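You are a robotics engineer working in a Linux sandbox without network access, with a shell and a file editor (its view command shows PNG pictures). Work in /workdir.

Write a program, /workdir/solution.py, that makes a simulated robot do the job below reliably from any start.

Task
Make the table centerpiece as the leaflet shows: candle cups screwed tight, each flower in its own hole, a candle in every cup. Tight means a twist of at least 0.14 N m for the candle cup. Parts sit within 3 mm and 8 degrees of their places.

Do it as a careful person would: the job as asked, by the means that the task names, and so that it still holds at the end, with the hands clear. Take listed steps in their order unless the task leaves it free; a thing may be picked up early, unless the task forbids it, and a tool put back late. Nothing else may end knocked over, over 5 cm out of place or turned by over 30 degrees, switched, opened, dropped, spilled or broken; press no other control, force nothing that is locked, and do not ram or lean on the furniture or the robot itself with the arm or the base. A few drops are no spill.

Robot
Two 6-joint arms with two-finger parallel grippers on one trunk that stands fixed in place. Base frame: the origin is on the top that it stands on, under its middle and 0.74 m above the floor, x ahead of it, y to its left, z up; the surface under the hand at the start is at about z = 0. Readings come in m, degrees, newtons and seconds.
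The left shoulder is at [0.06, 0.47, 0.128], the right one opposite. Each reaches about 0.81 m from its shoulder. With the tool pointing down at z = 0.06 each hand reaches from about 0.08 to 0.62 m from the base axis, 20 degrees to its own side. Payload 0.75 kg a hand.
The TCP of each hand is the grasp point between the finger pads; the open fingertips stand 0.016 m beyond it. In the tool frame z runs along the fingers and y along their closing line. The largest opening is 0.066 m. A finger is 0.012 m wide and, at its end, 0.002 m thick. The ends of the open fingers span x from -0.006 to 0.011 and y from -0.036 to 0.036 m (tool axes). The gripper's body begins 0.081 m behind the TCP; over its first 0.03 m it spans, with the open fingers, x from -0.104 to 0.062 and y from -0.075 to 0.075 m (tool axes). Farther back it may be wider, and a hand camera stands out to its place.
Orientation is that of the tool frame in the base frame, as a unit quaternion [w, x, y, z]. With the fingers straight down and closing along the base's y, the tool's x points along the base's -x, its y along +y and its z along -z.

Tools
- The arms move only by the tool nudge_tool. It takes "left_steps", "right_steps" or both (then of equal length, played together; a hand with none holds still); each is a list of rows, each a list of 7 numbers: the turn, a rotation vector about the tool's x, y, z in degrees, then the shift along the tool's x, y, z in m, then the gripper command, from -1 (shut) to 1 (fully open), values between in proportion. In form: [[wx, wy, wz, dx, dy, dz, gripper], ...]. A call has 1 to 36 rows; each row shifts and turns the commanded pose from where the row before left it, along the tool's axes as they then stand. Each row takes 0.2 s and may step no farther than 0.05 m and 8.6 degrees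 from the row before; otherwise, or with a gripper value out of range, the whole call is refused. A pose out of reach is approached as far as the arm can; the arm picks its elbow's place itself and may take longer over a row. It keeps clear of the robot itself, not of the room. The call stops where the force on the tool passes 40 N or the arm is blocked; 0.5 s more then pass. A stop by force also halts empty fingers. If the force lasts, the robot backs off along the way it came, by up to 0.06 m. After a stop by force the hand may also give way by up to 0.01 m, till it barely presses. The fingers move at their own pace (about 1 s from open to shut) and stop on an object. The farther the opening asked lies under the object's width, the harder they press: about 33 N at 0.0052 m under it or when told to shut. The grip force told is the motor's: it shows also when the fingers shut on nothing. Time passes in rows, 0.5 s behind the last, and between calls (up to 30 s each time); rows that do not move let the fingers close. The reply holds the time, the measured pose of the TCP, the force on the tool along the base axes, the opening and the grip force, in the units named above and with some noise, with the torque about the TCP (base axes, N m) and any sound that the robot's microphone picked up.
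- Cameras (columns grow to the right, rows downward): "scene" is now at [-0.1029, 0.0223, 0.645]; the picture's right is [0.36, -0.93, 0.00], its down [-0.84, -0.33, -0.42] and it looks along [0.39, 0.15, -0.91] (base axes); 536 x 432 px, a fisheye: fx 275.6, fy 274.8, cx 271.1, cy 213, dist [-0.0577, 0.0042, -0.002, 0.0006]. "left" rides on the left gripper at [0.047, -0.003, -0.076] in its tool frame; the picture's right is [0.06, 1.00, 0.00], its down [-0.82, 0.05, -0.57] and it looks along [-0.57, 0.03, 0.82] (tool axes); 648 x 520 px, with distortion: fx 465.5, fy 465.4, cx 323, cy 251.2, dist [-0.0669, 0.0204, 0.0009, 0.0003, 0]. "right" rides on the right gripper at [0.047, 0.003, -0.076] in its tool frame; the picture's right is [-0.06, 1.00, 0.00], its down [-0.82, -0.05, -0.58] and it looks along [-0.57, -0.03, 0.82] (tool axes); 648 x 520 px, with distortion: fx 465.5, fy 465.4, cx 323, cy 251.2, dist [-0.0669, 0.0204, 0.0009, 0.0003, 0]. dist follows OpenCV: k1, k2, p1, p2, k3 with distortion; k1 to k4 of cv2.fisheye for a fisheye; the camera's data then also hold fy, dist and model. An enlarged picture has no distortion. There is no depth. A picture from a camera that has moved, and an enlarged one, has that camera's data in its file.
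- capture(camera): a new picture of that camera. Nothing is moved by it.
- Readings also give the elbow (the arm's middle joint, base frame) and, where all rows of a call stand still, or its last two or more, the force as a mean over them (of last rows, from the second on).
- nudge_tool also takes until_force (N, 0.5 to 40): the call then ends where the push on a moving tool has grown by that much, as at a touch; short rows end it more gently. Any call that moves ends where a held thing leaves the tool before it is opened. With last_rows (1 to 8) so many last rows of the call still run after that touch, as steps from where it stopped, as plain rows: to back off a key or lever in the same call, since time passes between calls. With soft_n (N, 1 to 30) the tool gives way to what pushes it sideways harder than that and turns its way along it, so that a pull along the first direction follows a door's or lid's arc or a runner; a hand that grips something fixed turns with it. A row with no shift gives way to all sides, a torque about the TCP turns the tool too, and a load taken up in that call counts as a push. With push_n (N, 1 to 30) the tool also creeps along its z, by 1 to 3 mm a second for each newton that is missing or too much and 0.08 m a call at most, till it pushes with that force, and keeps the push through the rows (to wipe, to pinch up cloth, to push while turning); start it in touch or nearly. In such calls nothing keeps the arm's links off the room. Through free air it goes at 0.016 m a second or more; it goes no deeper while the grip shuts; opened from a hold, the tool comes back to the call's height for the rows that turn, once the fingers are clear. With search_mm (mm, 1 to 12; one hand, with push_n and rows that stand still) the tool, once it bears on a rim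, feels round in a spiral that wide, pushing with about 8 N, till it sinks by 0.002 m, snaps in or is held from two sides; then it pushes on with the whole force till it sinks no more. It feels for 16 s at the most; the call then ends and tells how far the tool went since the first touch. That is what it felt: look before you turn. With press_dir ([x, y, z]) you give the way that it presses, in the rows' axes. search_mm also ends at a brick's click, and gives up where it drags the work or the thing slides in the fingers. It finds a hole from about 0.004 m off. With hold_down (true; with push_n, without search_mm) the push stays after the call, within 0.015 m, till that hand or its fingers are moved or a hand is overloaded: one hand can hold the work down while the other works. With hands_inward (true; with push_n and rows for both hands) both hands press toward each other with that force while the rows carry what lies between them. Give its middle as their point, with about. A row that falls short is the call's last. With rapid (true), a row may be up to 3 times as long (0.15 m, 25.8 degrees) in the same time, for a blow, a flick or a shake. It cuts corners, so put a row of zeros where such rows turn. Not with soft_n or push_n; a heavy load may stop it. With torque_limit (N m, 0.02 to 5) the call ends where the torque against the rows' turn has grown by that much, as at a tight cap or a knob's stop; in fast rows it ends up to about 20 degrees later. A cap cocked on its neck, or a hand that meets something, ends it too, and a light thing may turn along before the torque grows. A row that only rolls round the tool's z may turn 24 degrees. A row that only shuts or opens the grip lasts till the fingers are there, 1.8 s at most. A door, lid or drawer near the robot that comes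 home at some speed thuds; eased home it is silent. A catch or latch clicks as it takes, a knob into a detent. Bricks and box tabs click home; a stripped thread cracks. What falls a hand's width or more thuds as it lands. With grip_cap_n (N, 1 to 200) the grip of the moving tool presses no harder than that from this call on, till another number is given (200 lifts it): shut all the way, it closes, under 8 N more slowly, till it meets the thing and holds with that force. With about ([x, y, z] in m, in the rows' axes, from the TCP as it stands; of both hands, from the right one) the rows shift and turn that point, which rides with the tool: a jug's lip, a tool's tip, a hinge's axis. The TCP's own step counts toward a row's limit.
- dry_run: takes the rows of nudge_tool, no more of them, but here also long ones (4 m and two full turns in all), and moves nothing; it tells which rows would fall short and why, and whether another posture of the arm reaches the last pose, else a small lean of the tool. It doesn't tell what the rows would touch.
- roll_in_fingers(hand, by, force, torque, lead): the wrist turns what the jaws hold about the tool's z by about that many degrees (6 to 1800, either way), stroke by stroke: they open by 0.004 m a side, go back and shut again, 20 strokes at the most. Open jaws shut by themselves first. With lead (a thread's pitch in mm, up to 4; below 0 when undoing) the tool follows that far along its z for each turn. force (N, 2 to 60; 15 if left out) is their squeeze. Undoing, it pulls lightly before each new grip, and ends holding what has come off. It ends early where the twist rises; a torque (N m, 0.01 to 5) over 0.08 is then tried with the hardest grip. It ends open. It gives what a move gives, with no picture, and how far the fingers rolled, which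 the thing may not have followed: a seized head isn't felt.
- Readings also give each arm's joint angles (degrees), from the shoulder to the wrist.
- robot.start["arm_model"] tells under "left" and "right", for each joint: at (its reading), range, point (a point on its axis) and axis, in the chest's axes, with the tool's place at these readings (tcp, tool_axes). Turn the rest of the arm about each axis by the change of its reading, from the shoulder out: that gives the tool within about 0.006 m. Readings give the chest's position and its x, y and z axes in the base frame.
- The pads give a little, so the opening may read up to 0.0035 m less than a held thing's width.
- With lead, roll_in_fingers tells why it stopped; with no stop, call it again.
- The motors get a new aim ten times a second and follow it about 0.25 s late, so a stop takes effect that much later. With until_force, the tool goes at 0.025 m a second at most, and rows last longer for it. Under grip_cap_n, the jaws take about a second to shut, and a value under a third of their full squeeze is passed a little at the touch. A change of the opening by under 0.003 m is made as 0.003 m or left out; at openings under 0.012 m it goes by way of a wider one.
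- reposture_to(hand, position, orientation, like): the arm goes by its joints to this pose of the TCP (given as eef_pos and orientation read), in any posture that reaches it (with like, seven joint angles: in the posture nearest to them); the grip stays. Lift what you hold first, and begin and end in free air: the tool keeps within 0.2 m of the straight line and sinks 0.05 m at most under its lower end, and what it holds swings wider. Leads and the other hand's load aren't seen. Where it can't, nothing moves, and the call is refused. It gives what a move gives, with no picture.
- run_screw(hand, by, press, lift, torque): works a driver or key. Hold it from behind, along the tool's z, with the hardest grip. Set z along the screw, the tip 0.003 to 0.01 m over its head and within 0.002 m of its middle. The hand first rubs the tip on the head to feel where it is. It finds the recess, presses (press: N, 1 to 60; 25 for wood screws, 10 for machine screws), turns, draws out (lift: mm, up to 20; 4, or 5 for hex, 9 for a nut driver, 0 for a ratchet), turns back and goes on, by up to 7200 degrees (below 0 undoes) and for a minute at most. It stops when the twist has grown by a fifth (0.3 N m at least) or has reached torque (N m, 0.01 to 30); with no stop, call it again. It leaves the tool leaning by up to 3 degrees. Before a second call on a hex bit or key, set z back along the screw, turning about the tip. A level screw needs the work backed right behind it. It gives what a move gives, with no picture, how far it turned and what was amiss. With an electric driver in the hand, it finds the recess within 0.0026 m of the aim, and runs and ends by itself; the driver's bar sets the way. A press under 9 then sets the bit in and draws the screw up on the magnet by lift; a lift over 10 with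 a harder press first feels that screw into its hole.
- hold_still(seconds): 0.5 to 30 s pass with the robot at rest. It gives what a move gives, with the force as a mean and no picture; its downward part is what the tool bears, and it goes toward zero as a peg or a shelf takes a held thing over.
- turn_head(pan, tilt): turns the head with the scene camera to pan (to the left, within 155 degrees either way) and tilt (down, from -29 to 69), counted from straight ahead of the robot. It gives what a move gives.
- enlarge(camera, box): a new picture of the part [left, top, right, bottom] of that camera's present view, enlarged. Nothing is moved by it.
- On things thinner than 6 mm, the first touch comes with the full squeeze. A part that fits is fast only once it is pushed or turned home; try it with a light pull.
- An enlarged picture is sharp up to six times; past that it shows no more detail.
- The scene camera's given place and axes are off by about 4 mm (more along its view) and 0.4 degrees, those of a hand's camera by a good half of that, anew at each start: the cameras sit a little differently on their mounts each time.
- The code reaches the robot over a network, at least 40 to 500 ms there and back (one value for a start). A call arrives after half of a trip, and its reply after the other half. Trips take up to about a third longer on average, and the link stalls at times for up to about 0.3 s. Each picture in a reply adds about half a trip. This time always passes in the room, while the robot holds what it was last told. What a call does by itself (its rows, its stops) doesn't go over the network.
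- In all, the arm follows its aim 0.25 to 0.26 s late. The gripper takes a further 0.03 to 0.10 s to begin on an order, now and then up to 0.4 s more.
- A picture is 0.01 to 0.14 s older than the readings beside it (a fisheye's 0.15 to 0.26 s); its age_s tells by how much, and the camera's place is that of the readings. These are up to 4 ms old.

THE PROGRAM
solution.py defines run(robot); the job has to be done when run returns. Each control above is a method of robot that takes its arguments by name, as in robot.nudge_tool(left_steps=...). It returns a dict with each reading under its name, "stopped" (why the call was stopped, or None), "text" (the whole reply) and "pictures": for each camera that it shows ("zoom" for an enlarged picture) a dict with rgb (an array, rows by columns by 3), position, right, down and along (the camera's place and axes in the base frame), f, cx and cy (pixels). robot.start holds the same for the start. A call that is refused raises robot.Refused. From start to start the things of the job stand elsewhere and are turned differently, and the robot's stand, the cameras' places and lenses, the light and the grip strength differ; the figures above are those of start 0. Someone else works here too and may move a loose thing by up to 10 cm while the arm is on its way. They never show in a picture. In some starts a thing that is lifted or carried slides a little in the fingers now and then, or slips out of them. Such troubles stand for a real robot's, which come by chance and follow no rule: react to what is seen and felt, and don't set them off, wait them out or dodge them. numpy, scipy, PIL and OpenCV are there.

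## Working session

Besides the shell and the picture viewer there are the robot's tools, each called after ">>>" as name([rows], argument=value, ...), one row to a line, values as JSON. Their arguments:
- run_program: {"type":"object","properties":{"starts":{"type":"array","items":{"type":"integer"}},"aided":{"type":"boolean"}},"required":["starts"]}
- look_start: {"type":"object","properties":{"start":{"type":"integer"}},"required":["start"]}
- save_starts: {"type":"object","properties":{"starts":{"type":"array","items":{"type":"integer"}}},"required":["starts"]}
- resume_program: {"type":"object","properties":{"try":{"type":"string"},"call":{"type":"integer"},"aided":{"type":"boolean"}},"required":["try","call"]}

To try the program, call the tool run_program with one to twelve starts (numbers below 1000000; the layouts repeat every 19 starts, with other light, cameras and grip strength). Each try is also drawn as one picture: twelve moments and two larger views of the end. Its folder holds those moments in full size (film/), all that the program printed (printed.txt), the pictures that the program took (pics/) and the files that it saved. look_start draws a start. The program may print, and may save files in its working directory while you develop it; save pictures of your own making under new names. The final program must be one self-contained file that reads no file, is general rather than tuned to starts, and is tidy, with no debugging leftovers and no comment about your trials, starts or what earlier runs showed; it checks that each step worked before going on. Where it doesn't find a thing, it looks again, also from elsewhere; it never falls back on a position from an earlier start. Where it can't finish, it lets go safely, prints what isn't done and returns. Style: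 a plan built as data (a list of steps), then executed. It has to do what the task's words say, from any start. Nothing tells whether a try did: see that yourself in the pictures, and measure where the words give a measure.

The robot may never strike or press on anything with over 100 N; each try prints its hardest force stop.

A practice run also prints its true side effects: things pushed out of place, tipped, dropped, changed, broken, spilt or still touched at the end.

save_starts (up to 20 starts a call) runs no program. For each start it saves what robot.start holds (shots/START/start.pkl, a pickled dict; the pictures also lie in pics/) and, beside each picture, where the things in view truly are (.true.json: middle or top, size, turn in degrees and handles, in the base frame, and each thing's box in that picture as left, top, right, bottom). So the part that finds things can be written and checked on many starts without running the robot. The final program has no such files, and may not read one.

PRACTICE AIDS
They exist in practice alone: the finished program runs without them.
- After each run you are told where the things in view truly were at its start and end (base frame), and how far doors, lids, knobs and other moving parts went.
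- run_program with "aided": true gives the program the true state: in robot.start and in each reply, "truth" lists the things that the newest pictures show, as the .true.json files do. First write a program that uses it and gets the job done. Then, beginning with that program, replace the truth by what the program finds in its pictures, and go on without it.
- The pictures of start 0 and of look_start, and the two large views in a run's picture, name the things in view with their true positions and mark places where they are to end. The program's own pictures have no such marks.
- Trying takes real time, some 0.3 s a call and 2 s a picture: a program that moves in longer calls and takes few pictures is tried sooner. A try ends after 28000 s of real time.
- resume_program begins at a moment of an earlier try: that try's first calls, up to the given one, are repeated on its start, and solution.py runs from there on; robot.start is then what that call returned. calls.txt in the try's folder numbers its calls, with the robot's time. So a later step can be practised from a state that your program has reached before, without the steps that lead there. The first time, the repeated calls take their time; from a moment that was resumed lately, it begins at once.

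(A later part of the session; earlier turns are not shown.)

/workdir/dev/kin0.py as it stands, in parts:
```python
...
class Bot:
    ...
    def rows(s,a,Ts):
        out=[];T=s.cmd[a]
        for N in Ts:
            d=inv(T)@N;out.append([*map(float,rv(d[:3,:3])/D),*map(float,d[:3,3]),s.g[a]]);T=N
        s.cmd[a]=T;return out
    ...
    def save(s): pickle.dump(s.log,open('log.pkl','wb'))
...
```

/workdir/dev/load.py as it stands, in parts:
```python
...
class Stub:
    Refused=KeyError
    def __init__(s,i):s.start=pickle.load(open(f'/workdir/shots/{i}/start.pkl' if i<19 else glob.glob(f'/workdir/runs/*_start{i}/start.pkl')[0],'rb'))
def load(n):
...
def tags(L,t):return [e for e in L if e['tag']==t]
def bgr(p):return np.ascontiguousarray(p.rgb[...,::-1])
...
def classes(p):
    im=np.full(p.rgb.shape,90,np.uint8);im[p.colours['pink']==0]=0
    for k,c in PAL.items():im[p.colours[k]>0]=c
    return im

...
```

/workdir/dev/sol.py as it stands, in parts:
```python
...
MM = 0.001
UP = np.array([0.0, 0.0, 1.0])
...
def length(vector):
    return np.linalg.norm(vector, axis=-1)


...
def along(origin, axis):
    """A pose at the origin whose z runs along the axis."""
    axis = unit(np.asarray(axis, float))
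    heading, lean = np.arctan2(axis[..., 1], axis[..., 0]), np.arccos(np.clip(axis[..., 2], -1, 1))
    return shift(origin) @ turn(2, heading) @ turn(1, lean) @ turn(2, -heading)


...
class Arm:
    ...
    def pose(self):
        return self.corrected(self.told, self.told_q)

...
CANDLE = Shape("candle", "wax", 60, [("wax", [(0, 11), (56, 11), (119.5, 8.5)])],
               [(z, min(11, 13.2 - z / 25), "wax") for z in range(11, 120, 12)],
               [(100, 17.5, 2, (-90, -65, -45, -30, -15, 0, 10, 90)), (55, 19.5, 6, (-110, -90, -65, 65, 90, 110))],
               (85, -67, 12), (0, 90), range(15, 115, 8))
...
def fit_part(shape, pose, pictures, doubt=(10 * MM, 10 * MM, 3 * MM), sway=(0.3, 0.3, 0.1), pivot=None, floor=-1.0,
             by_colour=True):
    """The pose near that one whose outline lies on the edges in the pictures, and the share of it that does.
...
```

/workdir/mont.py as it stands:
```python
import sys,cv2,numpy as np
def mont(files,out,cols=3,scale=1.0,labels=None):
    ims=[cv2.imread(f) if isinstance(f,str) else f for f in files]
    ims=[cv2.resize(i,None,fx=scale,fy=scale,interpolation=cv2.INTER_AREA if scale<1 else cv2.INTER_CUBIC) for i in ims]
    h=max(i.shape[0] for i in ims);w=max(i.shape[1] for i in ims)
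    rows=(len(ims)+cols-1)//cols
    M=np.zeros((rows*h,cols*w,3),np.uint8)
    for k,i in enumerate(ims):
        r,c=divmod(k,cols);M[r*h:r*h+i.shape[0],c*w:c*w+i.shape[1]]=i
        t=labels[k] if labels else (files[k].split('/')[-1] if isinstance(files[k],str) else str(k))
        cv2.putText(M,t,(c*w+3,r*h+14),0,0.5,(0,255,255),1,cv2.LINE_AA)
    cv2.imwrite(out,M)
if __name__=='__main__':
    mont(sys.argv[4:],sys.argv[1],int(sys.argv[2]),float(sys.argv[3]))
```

View /workdir/v/a.png

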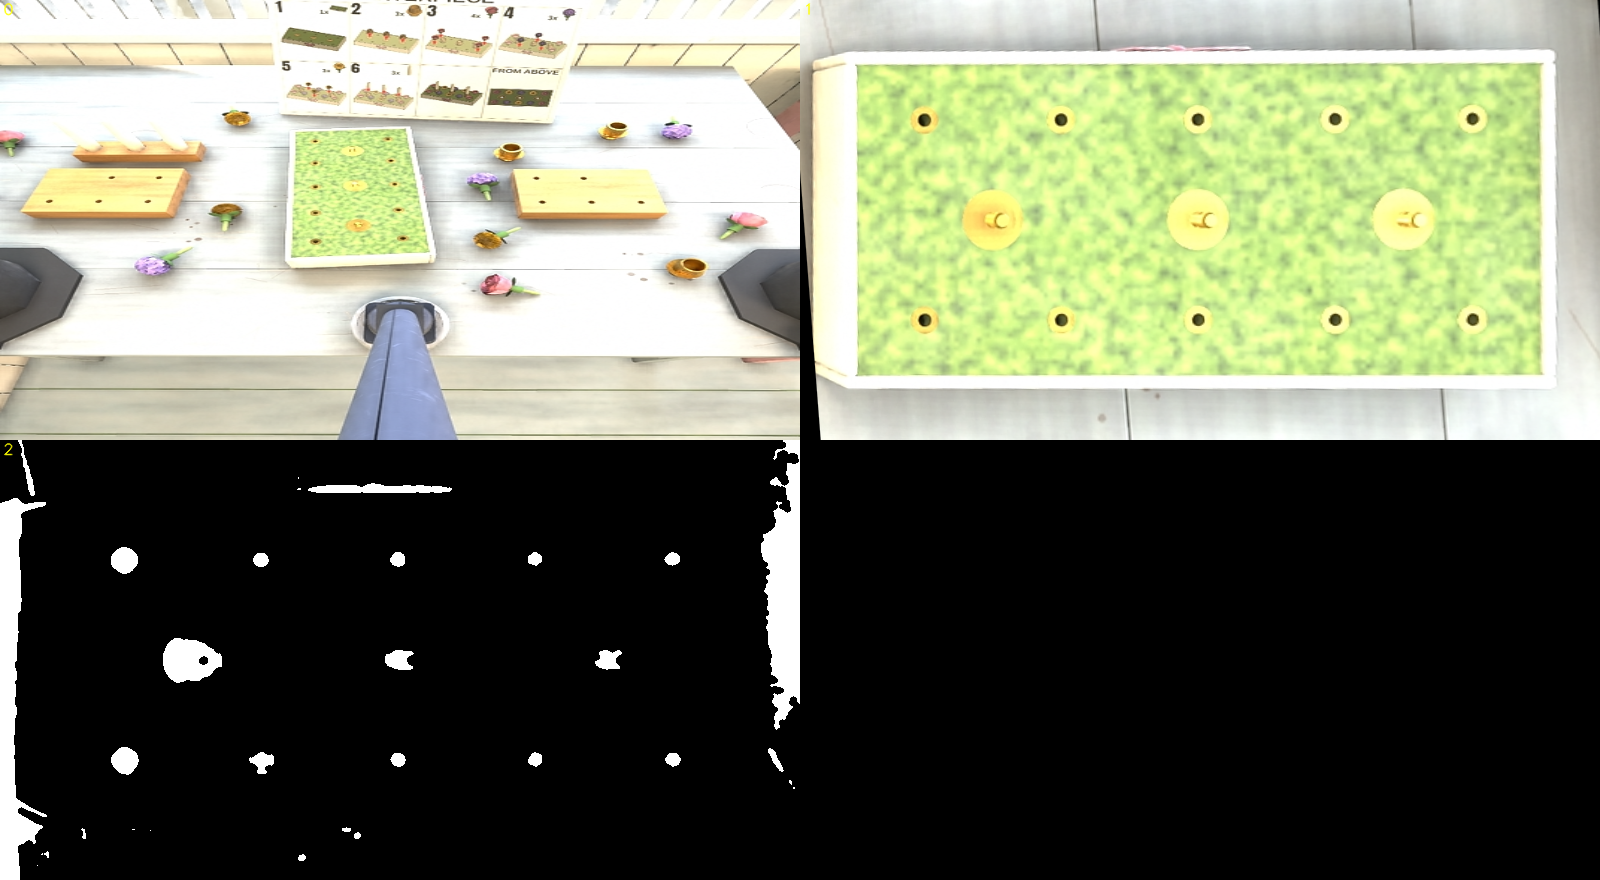

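>>> save_starts(starts=[100,101,102,103,104,105,106,107,108,109,110,111,112,113,114,115,116,117,118,119])

```text
shots/100: start.pkl, pics/000_scene.true.json, pics/000_right.true.json, pics/000_left.true.json
shots/101: start.pkl, pics/000_scene.true.json, pics/000_right.true.json, pics/000_left.true.json
shots/102: start.pkl, pics/000_scene.true.json, pics/000_right.true.json, pics/000_left.true.json
shots/103: start.pkl, pics/000_scene.true.json, pics/000_right.true.json, pics/000_left.true.json
shots/104: start.pkl, pics/000_scene.true.json, pics/000_right.true.json, pics/000_left.true.json
shots/105: start.pkl, pics/000_scene.true.json, pics/000_right.true.json, pics/000_left.true.json
shots/106: start.pkl, pics/000_scene.true.json, pics/000_right.true.json, pics/000_left.true.json
shots/107: start.pkl, pics/000_scene.true.json, pics/000_right.true.json, pics/000_left.true.json
shots/108: start.pkl, pics/000_scene.true.json, pics/000_right.true.json, pics/000_left.true.json
shots/109: start.pkl, pics/000_scene.true.json, pics/000_right.true.json, pics/000_left.true.json
shots/110: start.pkl, pics/000_scene.true.json, pics/000_right.true.json, pics/000_left.true.json
shots/111: start.pkl, pics/000_scene.true.json, pics/000_right.true.json, pics/000_left.true.json
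shots/112: start.pkl, pics/000_scene.true.json, pics/000_right.true.json, pics/000_left.true.json
shots/113: start.pkl, pics/000_scene.true.json, pics/000_right.true.json, pics/000_left.true.json
shots/114: start.pkl, pics/000_scene.true.json, pics/000_right.true.json, pics/000_left.true.json
shots/115: start.pkl, pics/000_scene.true.json, pics/000_right.true.json, pics/000_left.true.json
shots/116: start.pkl, pics/000_scene.true.json, pics/000_right.true.json, pics/000_left.true.json
shots/117: start.pkl, pics/000_scene.true.json, pics/000_right.true.json, pics/000_left.true.json
shots/118: start.pkl, pics/000_scene.true.json, pics/000_right.true.json, pics/000_left.true.json
shots/119: start.pkl, pics/000_scene.true.json, pics/000_right.true.json, pics/000_left.true.json
```

```bash
cd /workdir/dev && cat > t53.py <<'E'
from load import *
ims=[];W=int(os.environ.get('W',330))
for a in sys.argv[1:]:
    d,ks=a.split(':');L,P=load(d)
    for k in map(int,ks.split(',')):
        k=max(x for x in P if x<=k);p=P[k]
        for im in (bgr(p).copy(),classes(p)):
            cv2.putText(im,a.split(':')[0]+' %d'%k,(25,30),0,.9,(0,0,255),2)
            ims.append(cv2.resize(im,(W,int(W*.8)),interpolation=cv2.INTER_AREA))
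mont(ims,'/workdir/v/a.png',int(os.environ.get('C',6)))
E
python3 t53.py 37_20:1107,1109,1113,1123,1125,1162
```

```text
(no output)
```

View /workdir/v/a.png

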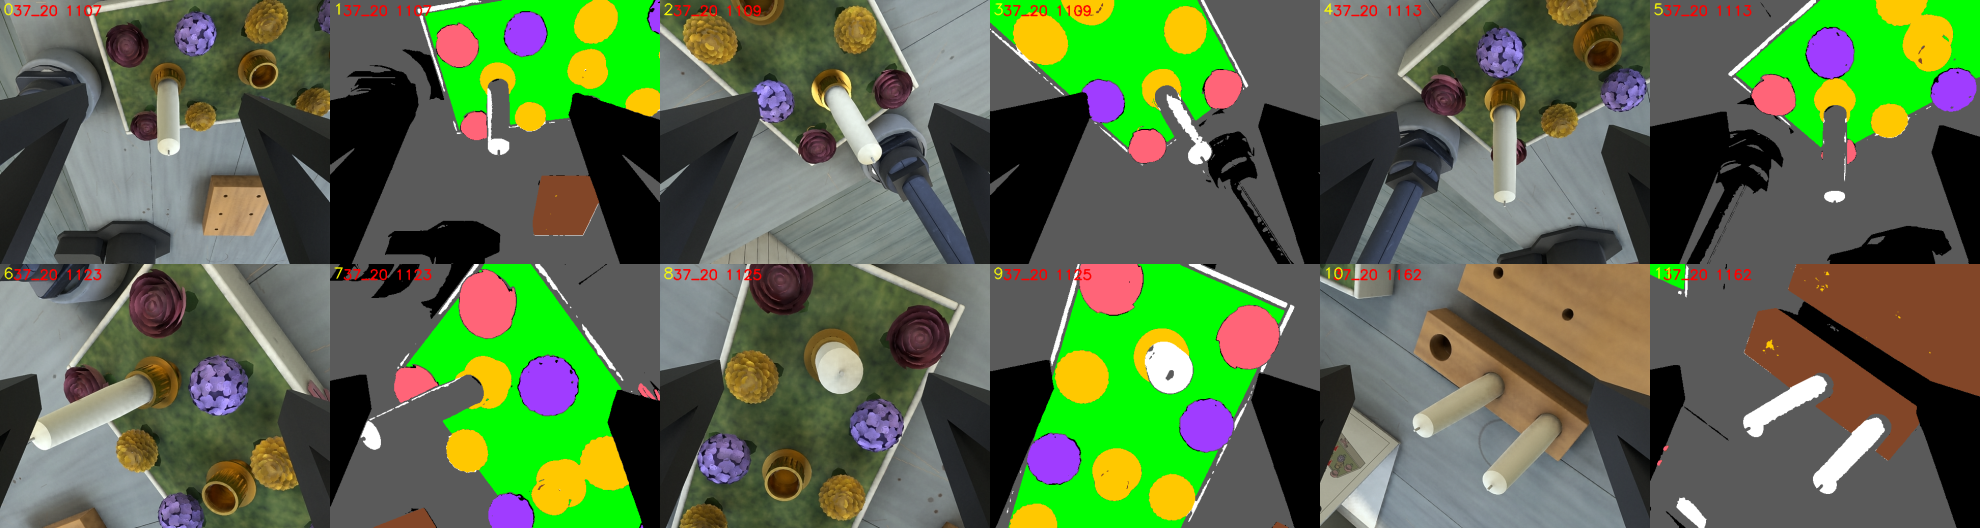

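>>> save_starts(starts=[120,121,122,123,124,125,126,127,128,129,130,131,132,133,134,135,136,137,138,139])

```text
shots/120: start.pkl, pics/000_scene.true.json, pics/000_right.true.json, pics/000_left.true.json
shots/121: start.pkl, pics/000_scene.true.json, pics/000_right.true.json, pics/000_left.true.json
shots/122: start.pkl, pics/000_scene.true.json, pics/000_right.true.json, pics/000_left.true.json
shots/123: start.pkl, pics/000_scene.true.json, pics/000_right.true.json, pics/000_left.true.json
shots/124: start.pkl, pics/000_scene.true.json, pics/000_right.true.json, pics/000_left.true.json
shots/125: start.pkl, pics/000_scene.true.json, pics/000_right.true.json, pics/000_left.true.json
shots/126: start.pkl, pics/000_scene.true.json, pics/000_right.true.json, pics/000_left.true.json
shots/127: start.pkl, pics/000_scene.true.json, pics/000_right.true.json, pics/000_left.true.json
shots/128: start.pkl, pics/000_scene.true.json, pics/000_right.true.json, pics/000_left.true.json
shots/129: start.pkl, pics/000_scene.true.json, pics/000_right.true.json, pics/000_left.true.json
shots/130: start.pkl, pics/000_scene.true.json, pics/000_right.true.json, pics/000_left.true.json
shots/131: start.pkl, pics/000_scene.true.json, pics/000_right.true.json, pics/000_left.true.json
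shots/132: start.pkl, pics/000_scene.true.json, pics/000_right.true.json, pics/000_left.true.json
shots/133: start.pkl, pics/000_scene.true.json, pics/000_right.true.json, pics/000_left.true.json
shots/134: start.pkl, pics/000_scene.true.json, pics/000_right.true.json, pics/000_left.true.json
shots/135: start.pkl, pics/000_scene.true.json, pics/000_right.true.json, pics/000_left.true.json
shots/136: start.pkl, pics/000_scene.true.json, pics/000_right.true.json, pics/000_left.true.json
shots/137: start.pkl, pics/000_scene.true.json, pics/000_right.true.json, pics/000_left.true.json
shots/138: start.pkl, pics/000_scene.true.json, pics/000_right.true.json, pics/000_left.true.json
shots/139: start.pkl, pics/000_scene.true.json, pics/000_right.true.json, pics/000_left.true.json
```

>>> save_starts(starts=[140,141,142,143,144,145,146,147,148,149,150,151,152,153,154,155,156,157,158,159])

```text
shots/140: start.pkl, pics/000_scene.true.json, pics/000_right.true.json, pics/000_left.true.json
shots/141: start.pkl, pics/000_scene.true.json, pics/000_right.true.json, pics/000_left.true.json
shots/142: start.pkl, pics/000_scene.true.json, pics/000_right.true.json, pics/000_left.true.json
shots/143: start.pkl, pics/000_scene.true.json, pics/000_right.true.json, pics/000_left.true.json
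shots/144: start.pkl, pics/000_scene.true.json, pics/000_right.true.json, pics/000_left.true.json
shots/145: start.pkl, pics/000_scene.true.json, pics/000_right.true.json, pics/000_left.true.json
shots/146: start.pkl, pics/000_scene.true.json, pics/000_right.true.json, pics/000_left.true.json
shots/147: start.pkl, pics/000_scene.true.json, pics/000_right.true.json, pics/000_left.true.json
shots/148: start.pkl, pics/000_scene.true.json, pics/000_right.true.json, pics/000_left.true.json
shots/149: start.pkl, pics/000_scene.true.json, pics/000_right.true.json, pics/000_left.true.json
shots/150: start.pkl, pics/000_scene.true.json, pics/000_right.true.json, pics/000_left.true.json
shots/151: start.pkl, pics/000_scene.true.json, pics/000_right.true.json, pics/000_left.true.json
shots/152: start.pkl, pics/000_scene.true.json, pics/000_right.true.json, pics/000_left.true.json
shots/153: start.pkl, pics/000_scene.true.json, pics/000_right.true.json, pics/000_left.true.json
shots/154: start.pkl, pics/000_scene.true.json, pics/000_right.true.json, pics/000_left.true.json
shots/155: start.pkl, pics/000_scene.true.json, pics/000_right.true.json, pics/000_left.true.json
shots/156: start.pkl, pics/000_scene.true.json, pics/000_right.true.json, pics/000_left.true.json
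shots/157: start.pkl, pics/000_scene.true.json, pics/000_right.true.json, pics/000_left.true.json
shots/158: start.pkl, pics/000_scene.true.json, pics/000_right.true.json, pics/000_left.true.json
shots/159: start.pkl, pics/000_scene.true.json, pics/000_right.true.json, pics/000_left.true.json
```

```bash
cd /workdir/dev && sed -i "s#f'/workdir/shots/{i}/start.pkl' if i<19 else#f'/workdir/shots/{i}/start.pkl' if os.path.exists(f'/workdir/shots/{i}') else#" load.py && cat > t54.py <<'E'
from load import *
ids=list(range(19))+[19,20,21,22,23,25,27,28,29,30,31,34]+list(range(100,160));rows=[]
for i in ids:
    s=Stub(i).start;r=[i]
    for c in('scene','left','right'):
        im=s['pictures'][c]['rgb'].astype(float);lg=np.log(im+4);plain=(np.ptp(lg,axis=2)<.3)&(im.mean(-1)>60)
        if c=='scene':
            m=np.zeros(im.shape[:2],bool);m[60:330,80:460]=1;plain&=m
        v=np.percentile(im[plain],70,axis=0);r+=[v[1],np.log(v[0]/v[1]),np.log(v[2]/v[1]),(im[plain].max(-1)>250).mean()]
    rows.append(r)
R=np.array(rows);np.save('/tmp/light.npy',R)
for k,c in enumerate(('scene','left','right')):
    print(c,'level',np.percentile(R[:,1+4*k],[0,10,50,90,100]).round(),'warm',np.percentile(R[:,2+4*k],[0,10,50,90,100]).round(2),'cool',np.percentile(R[:,3+4*k],[0,10,50,90,100]).round(2))
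o=np.argsort(-R[:,1]);print([(int(R[j,0]),int(R[j,1]),round(R[j,4],2)) for j in o[:14]]);print([(int(R[j,0]),int(R[j,1])) for j in o[-8:]])
ims=[]
for j in list(o[:12])+list(o[-6:]):
    im=np.ascontiguousarray(Stub(int(R[j,0])).start['pictures']['scene']['rgb'][...,::-1]);cv2.putText(im,str(int(R[j,0])),(30,40),0,1.2,(0,0,255),2);ims.append(cv2.resize(im,(320,258),interpolation=cv2.INTER_AREA))
mont(ims,'/workdir/v/a.png',6)
E
python3 t54.py
```

```text
scene level [101. 110. 132. 152. 254.] warm [-0.07 -0.02  0.01  0.04  0.11] cool [-0.13 -0.07 -0.05 -0.02  0.01]
left level [132. 148. 163. 180. 234.] warm [-0.07 -0.03  0.01  0.06  0.08] cool [-0.14 -0.11 -0.05 -0.02  0.01]
right level [127. 144. 163. 179. 197.] warm [-0.08 -0.02  0.03  0.06  0.11] cool [-0.15 -0.12 -0.06 -0.01  0.02]
[(29, 254, np.float64(0.41)), (152, 180, np.float64(0.02)), (144, 176, np.float64(0.02)), (20, 170, np.float64(0.02)), (109, 164, np.float64(0.02)), (133, 159, np.float64(0.01)), (131, 156, np.float64(0.0)), (100, 155, np.float64(0.0)), (105, 154, np.float64(0.01)), (132, 152, np.float64(0.0)), (130, 151, np.float64(0.0)), (28, 150, np.float64(0.01)), (102, 150, np.float64(0.0)), (0, 150, np.float64(0.0))]
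[(150, 110), (116, 107), (146, 107), (31, 106), (145, 105), (30, 102), (8, 101), (119, 101)]
```

View /workdir/v/a.png

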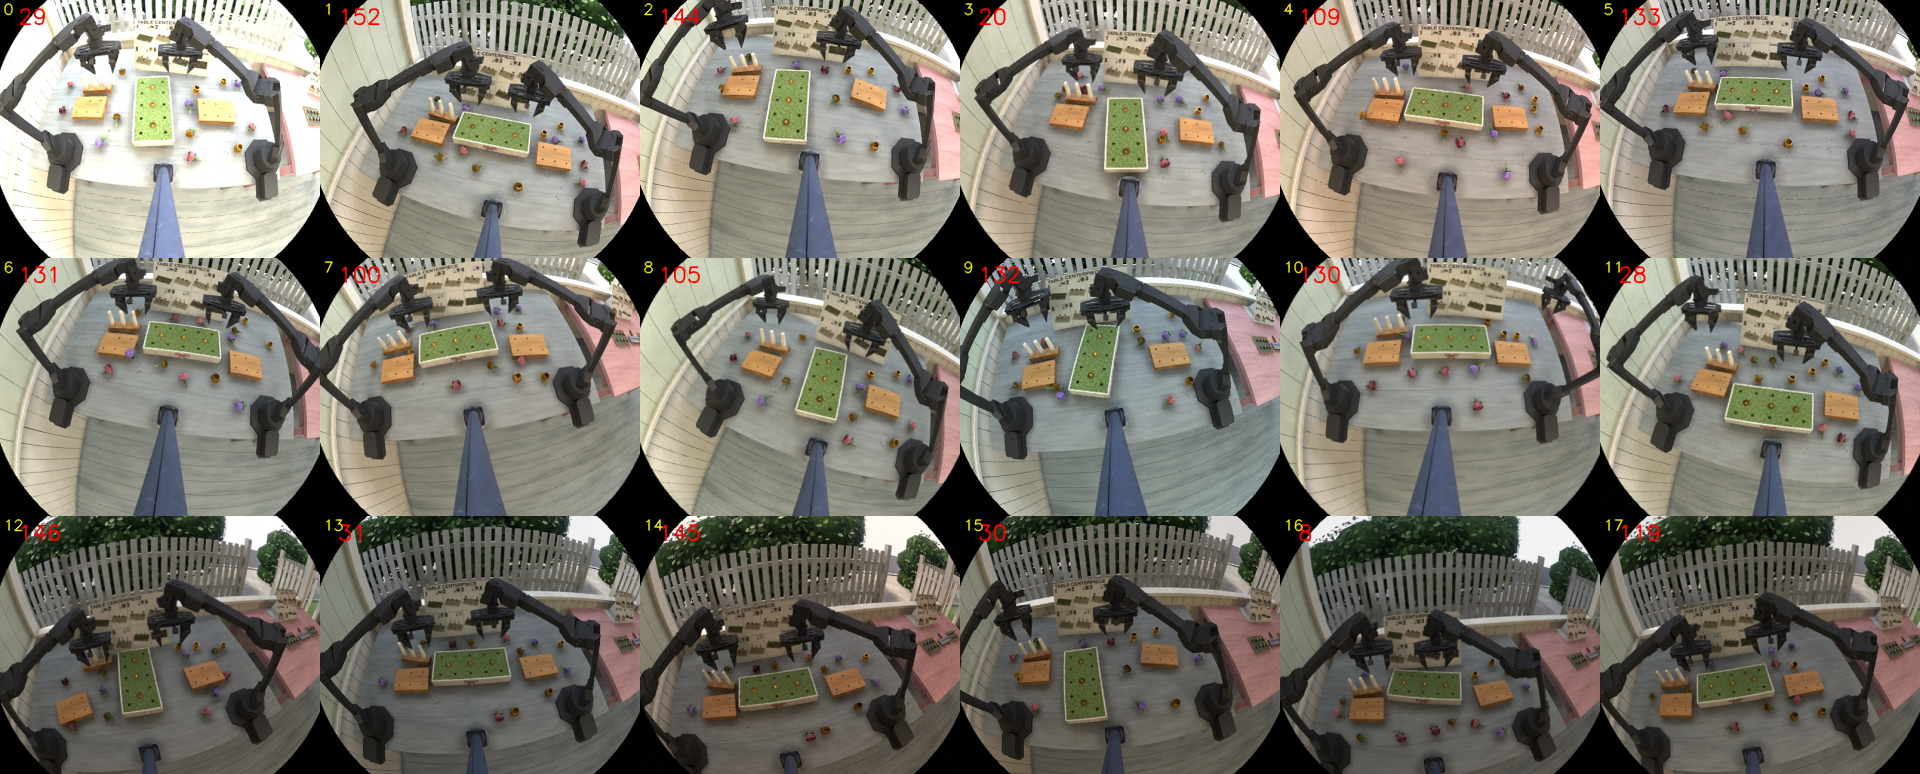

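```bash
cd /workdir/dev && cat > t55.py <<'E'
from load import *
import re
R=np.load('/tmp/light.npy');print('left>195',R[R[:,5]>195][:,[0,5]].astype(int).tolist())
L,P=load('37_29')
for k in sorted(P)[:6:2]:print(k,P[k].pose[2,2].round(2),np.percentile(P[k].rgb[...,1],[30,50,70]))
pos,neg=[],[]
for d in ['37_%d'%s for s in(19,20,21,22,23,25,27,28,30,31,34)]+['33_5','33_7','33_13']:
    L,P=load(d)
    for e in tags(L,'fit'):
        if not e['pics'] or e['pose'][2,2]<.99:continue
        z=e['pose'][2,3]
        if e['shape']=='candle' and abs(z-.064)<.006:home=along(e['pose'][:3,3]*[1,1,0]+UP*.0635,UP);box=pos
        elif e['shape']=='candle cup' and abs(z-.046)<.002:home=along(e['pose'][:3,3]+UP*.0175,UP);box=neg
        else:continue
        pics=[P[k] for k in e['pics']]
        if box is pos and not any(t['name']=='taper candle' and length(np.array(t['centre'])-home[:3,3]-UP*.062)<.015 for t in pics[0].truth):continue
        a=[fit_part(CANDLE,home,pics,(2*MM,2*MM,6*MM),(.03,.03,.1),floor=home[2,3]+.0225,by_colour=c) for c in(True,False)]
        box.append((a[0][1],a[1][1],*[(p[2,3]-home[2,3])*1e3 for p,_ in a],len(pics)))
        if box is pos and (a[0][1]<.5 or a[1][1]<.7) or box is neg and max(a[0][1],a[1][1])>.45:print('pos' if box is pos else 'neg',d,e['n'],np.round(box[-1],2))
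for nm,v in(('pos',pos),('neg',neg)):
    v=np.array(v)
    for n in(1,2):
        if (v[:,4]==n).any():print(nm,n,(v[:,4]==n).sum(),np.percentile(v[v[:,4]==n,:4],[0,10,50,90,100],0).round(2).T.tolist())
E
python3 t55.py
```

```text
left>195 [[101, 234]]
7 -0.87 [212. 244. 255.]
11 -0.79 [209. 236. 255.]
15 -0.91 [210. 241. 255.]
pos 37_19 1115 [ 0.36  0.97 -0.79 -1.63  1.  ]
pos 37_19 1232 [ 0.16  0.9  -2.1  -0.02  1.  ]
pos 37_19 1239 [ 0.03  0.88 -4.25  0.13  1.  ]
pos 37_19 1248 [ 0.19  0.82 -1.33 -0.02  1.  ]
neg 37_20 201 [ 0.05  0.75 -0.16 -1.24  1.  ]
pos 37_20 1087 [ 0.17  0.8  -1.94 -0.89  1.  ]
pos 37_20 1109 [ 0.25  0.85 -0.04  0.02  2.  ]
pos 37_20 1113 [0.24 0.84 0.12 0.6  2.  ]
pos 37_20 1174 [ 0.19  0.84 -1.22 -2.54  1.  ]
pos 37_20 1274 [ 0.36  0.84 -0.84 -1.9   1.  ]
pos 37_21 1089 [ 0.44  0.95 -3.37 -3.89  1.  ]
pos 37_21 1108 [0.48 0.78 0.23 0.48 2.  ]
pos 37_21 1131 [ 0.36  0.96 -0.61 -1.11  1.  ]
pos 37_21 1179 [ 0.41  0.86  4.96 -2.84  1.  ]
pos 37_22 1168 [ 0.37  0.8  -2.38 -1.31  1.  ]
pos 37_22 1188 [ 0.48  0.81  0.34 -0.02  2.  ]
pos 37_22 1208 [ 0.4   0.86 -2.96  0.53  1.  ]
pos 37_23 1093 [ 0.3   0.85  2.52 -1.16  1.  ]
pos 37_23 1188 [ 0.34  0.96 -0.87 -2.07  1.  ]
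pos 37_23 1233 [ 0.2   0.86 -0.51 -0.91  1.  ]
pos 37_23 1253 [0.31 0.9  0.16 0.81 2.  ]
pos 37_23 1257 [ 0.32  0.94 -0.    0.59  2.  ]
pos 37_23 1366 [ 0.37  0.92 -0.01  0.63  1.  ]
pos 37_23 1368 [ 0.22  0.87 -0.78  0.33  1.  ]
pos 37_25 1317 [ 0.29  0.97 -0.51 -0.12  1.  ]
pos 37_25 1409 [ 0.23  0.82 -1.23 -0.89  1.  ]
pos 37_25 1428 [ 0.37  0.75 -0.39  0.17  2.  ]
pos 37_27 1148 [ 0.34  0.84 -1.18 -1.74  1.  ]
pos 37_27 1181 [ 0.01  0.82 -0.22  0.09  1.  ]
pos 37_27 1188 [ 0.41  0.86 -0.89 -0.16  1.  ]
pos 37_28 1232 [ 0.46  0.97 -0.36  0.2   1.  ]
pos 37_28 1283 [0.31 0.85 2.75 0.46 1.  ]
pos 37_28 1324 [ 0.38  0.83 -2.56 -1.76  1.  ]
neg 37_30 321 [ 0.11  0.9  -0.88  3.8   1.  ]
pos 37_30 1214 [ 0.46  0.8  -1.73 -1.3   1.  ]
pos 37_30 1256 [ 0.38  0.8  -2.29 -2.11  1.  ]
pos 37_30 1305 [ 0.3   0.76 -0.75 -0.41  1.  ]
neg 37_31 80 [ 0.    0.56  0.   -0.11  1.  ]
pos 37_31 1280 [ 0.22  0.98 -0.32 -2.6   1.  ]
pos 37_31 1328 [ 0.37  0.84 -2.44 -0.6   1.  ]
pos 37_34 1224 [ 0.35  0.98 -0.15 -0.99  1.  ]
pos 37_34 1270 [ 0.42  0.89  1.31 -1.48  1.  ]
pos 1 73 [[0.01, 0.22, 0.53, 0.92, 1.0], [0.76, 0.82, 0.88, 0.97, 0.98], [-4.25, -2.37, -0.36, 0.37, 4.96], [-3.89, -2.06, -0.03, 0.74, 1.75]]
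pos 2 48 [[0.24, 0.45, 0.85, 0.95, 0.97], [0.75, 0.77, 0.83, 0.87, 0.94], [-0.4, -0.07, 0.39, 0.93, 1.55], [-0.54, -0.28, 0.18, 0.59, 0.92]]
neg 1 5 [[0.0, 0.0, 0.05, 0.09, 0.11], [0.19, 0.26, 0.56, 0.84, 0.9], [-0.88, -0.59, 0.0, 0.0, 0.0], [-1.24, -0.89, -0.11, 2.81, 3.8]]
neg 2 45 [[0.0, 0.0, 0.02, 0.05, 0.13], [0.14, 0.16, 0.21, 0.26, 0.33], [-7.77, -0.59, 0.0, 3.51, 6.39], [-5.15, -3.98, -0.19, 3.69, 5.09]]
```

```bash
cd /workdir && ls && wc -l src/*.py
```

```text
build.py
cpcal.sh
dev
lg.sh
mont.py
pics
runs
shots
solution.py
src
start0
sub.py
v
    97 src/10_geometry.py
   177 src/20_arm.py
   122 src/30_picture.py
   144 src/40_planter.py
    88 src/45_things.py
   304 src/50_seeing.py
   297 src/60_motion.py
   197 src/70_survey.py
   315 src/80_handling.py
   265 src/85_fitting.py
   102 src/90_plan.py
  2108 total
```

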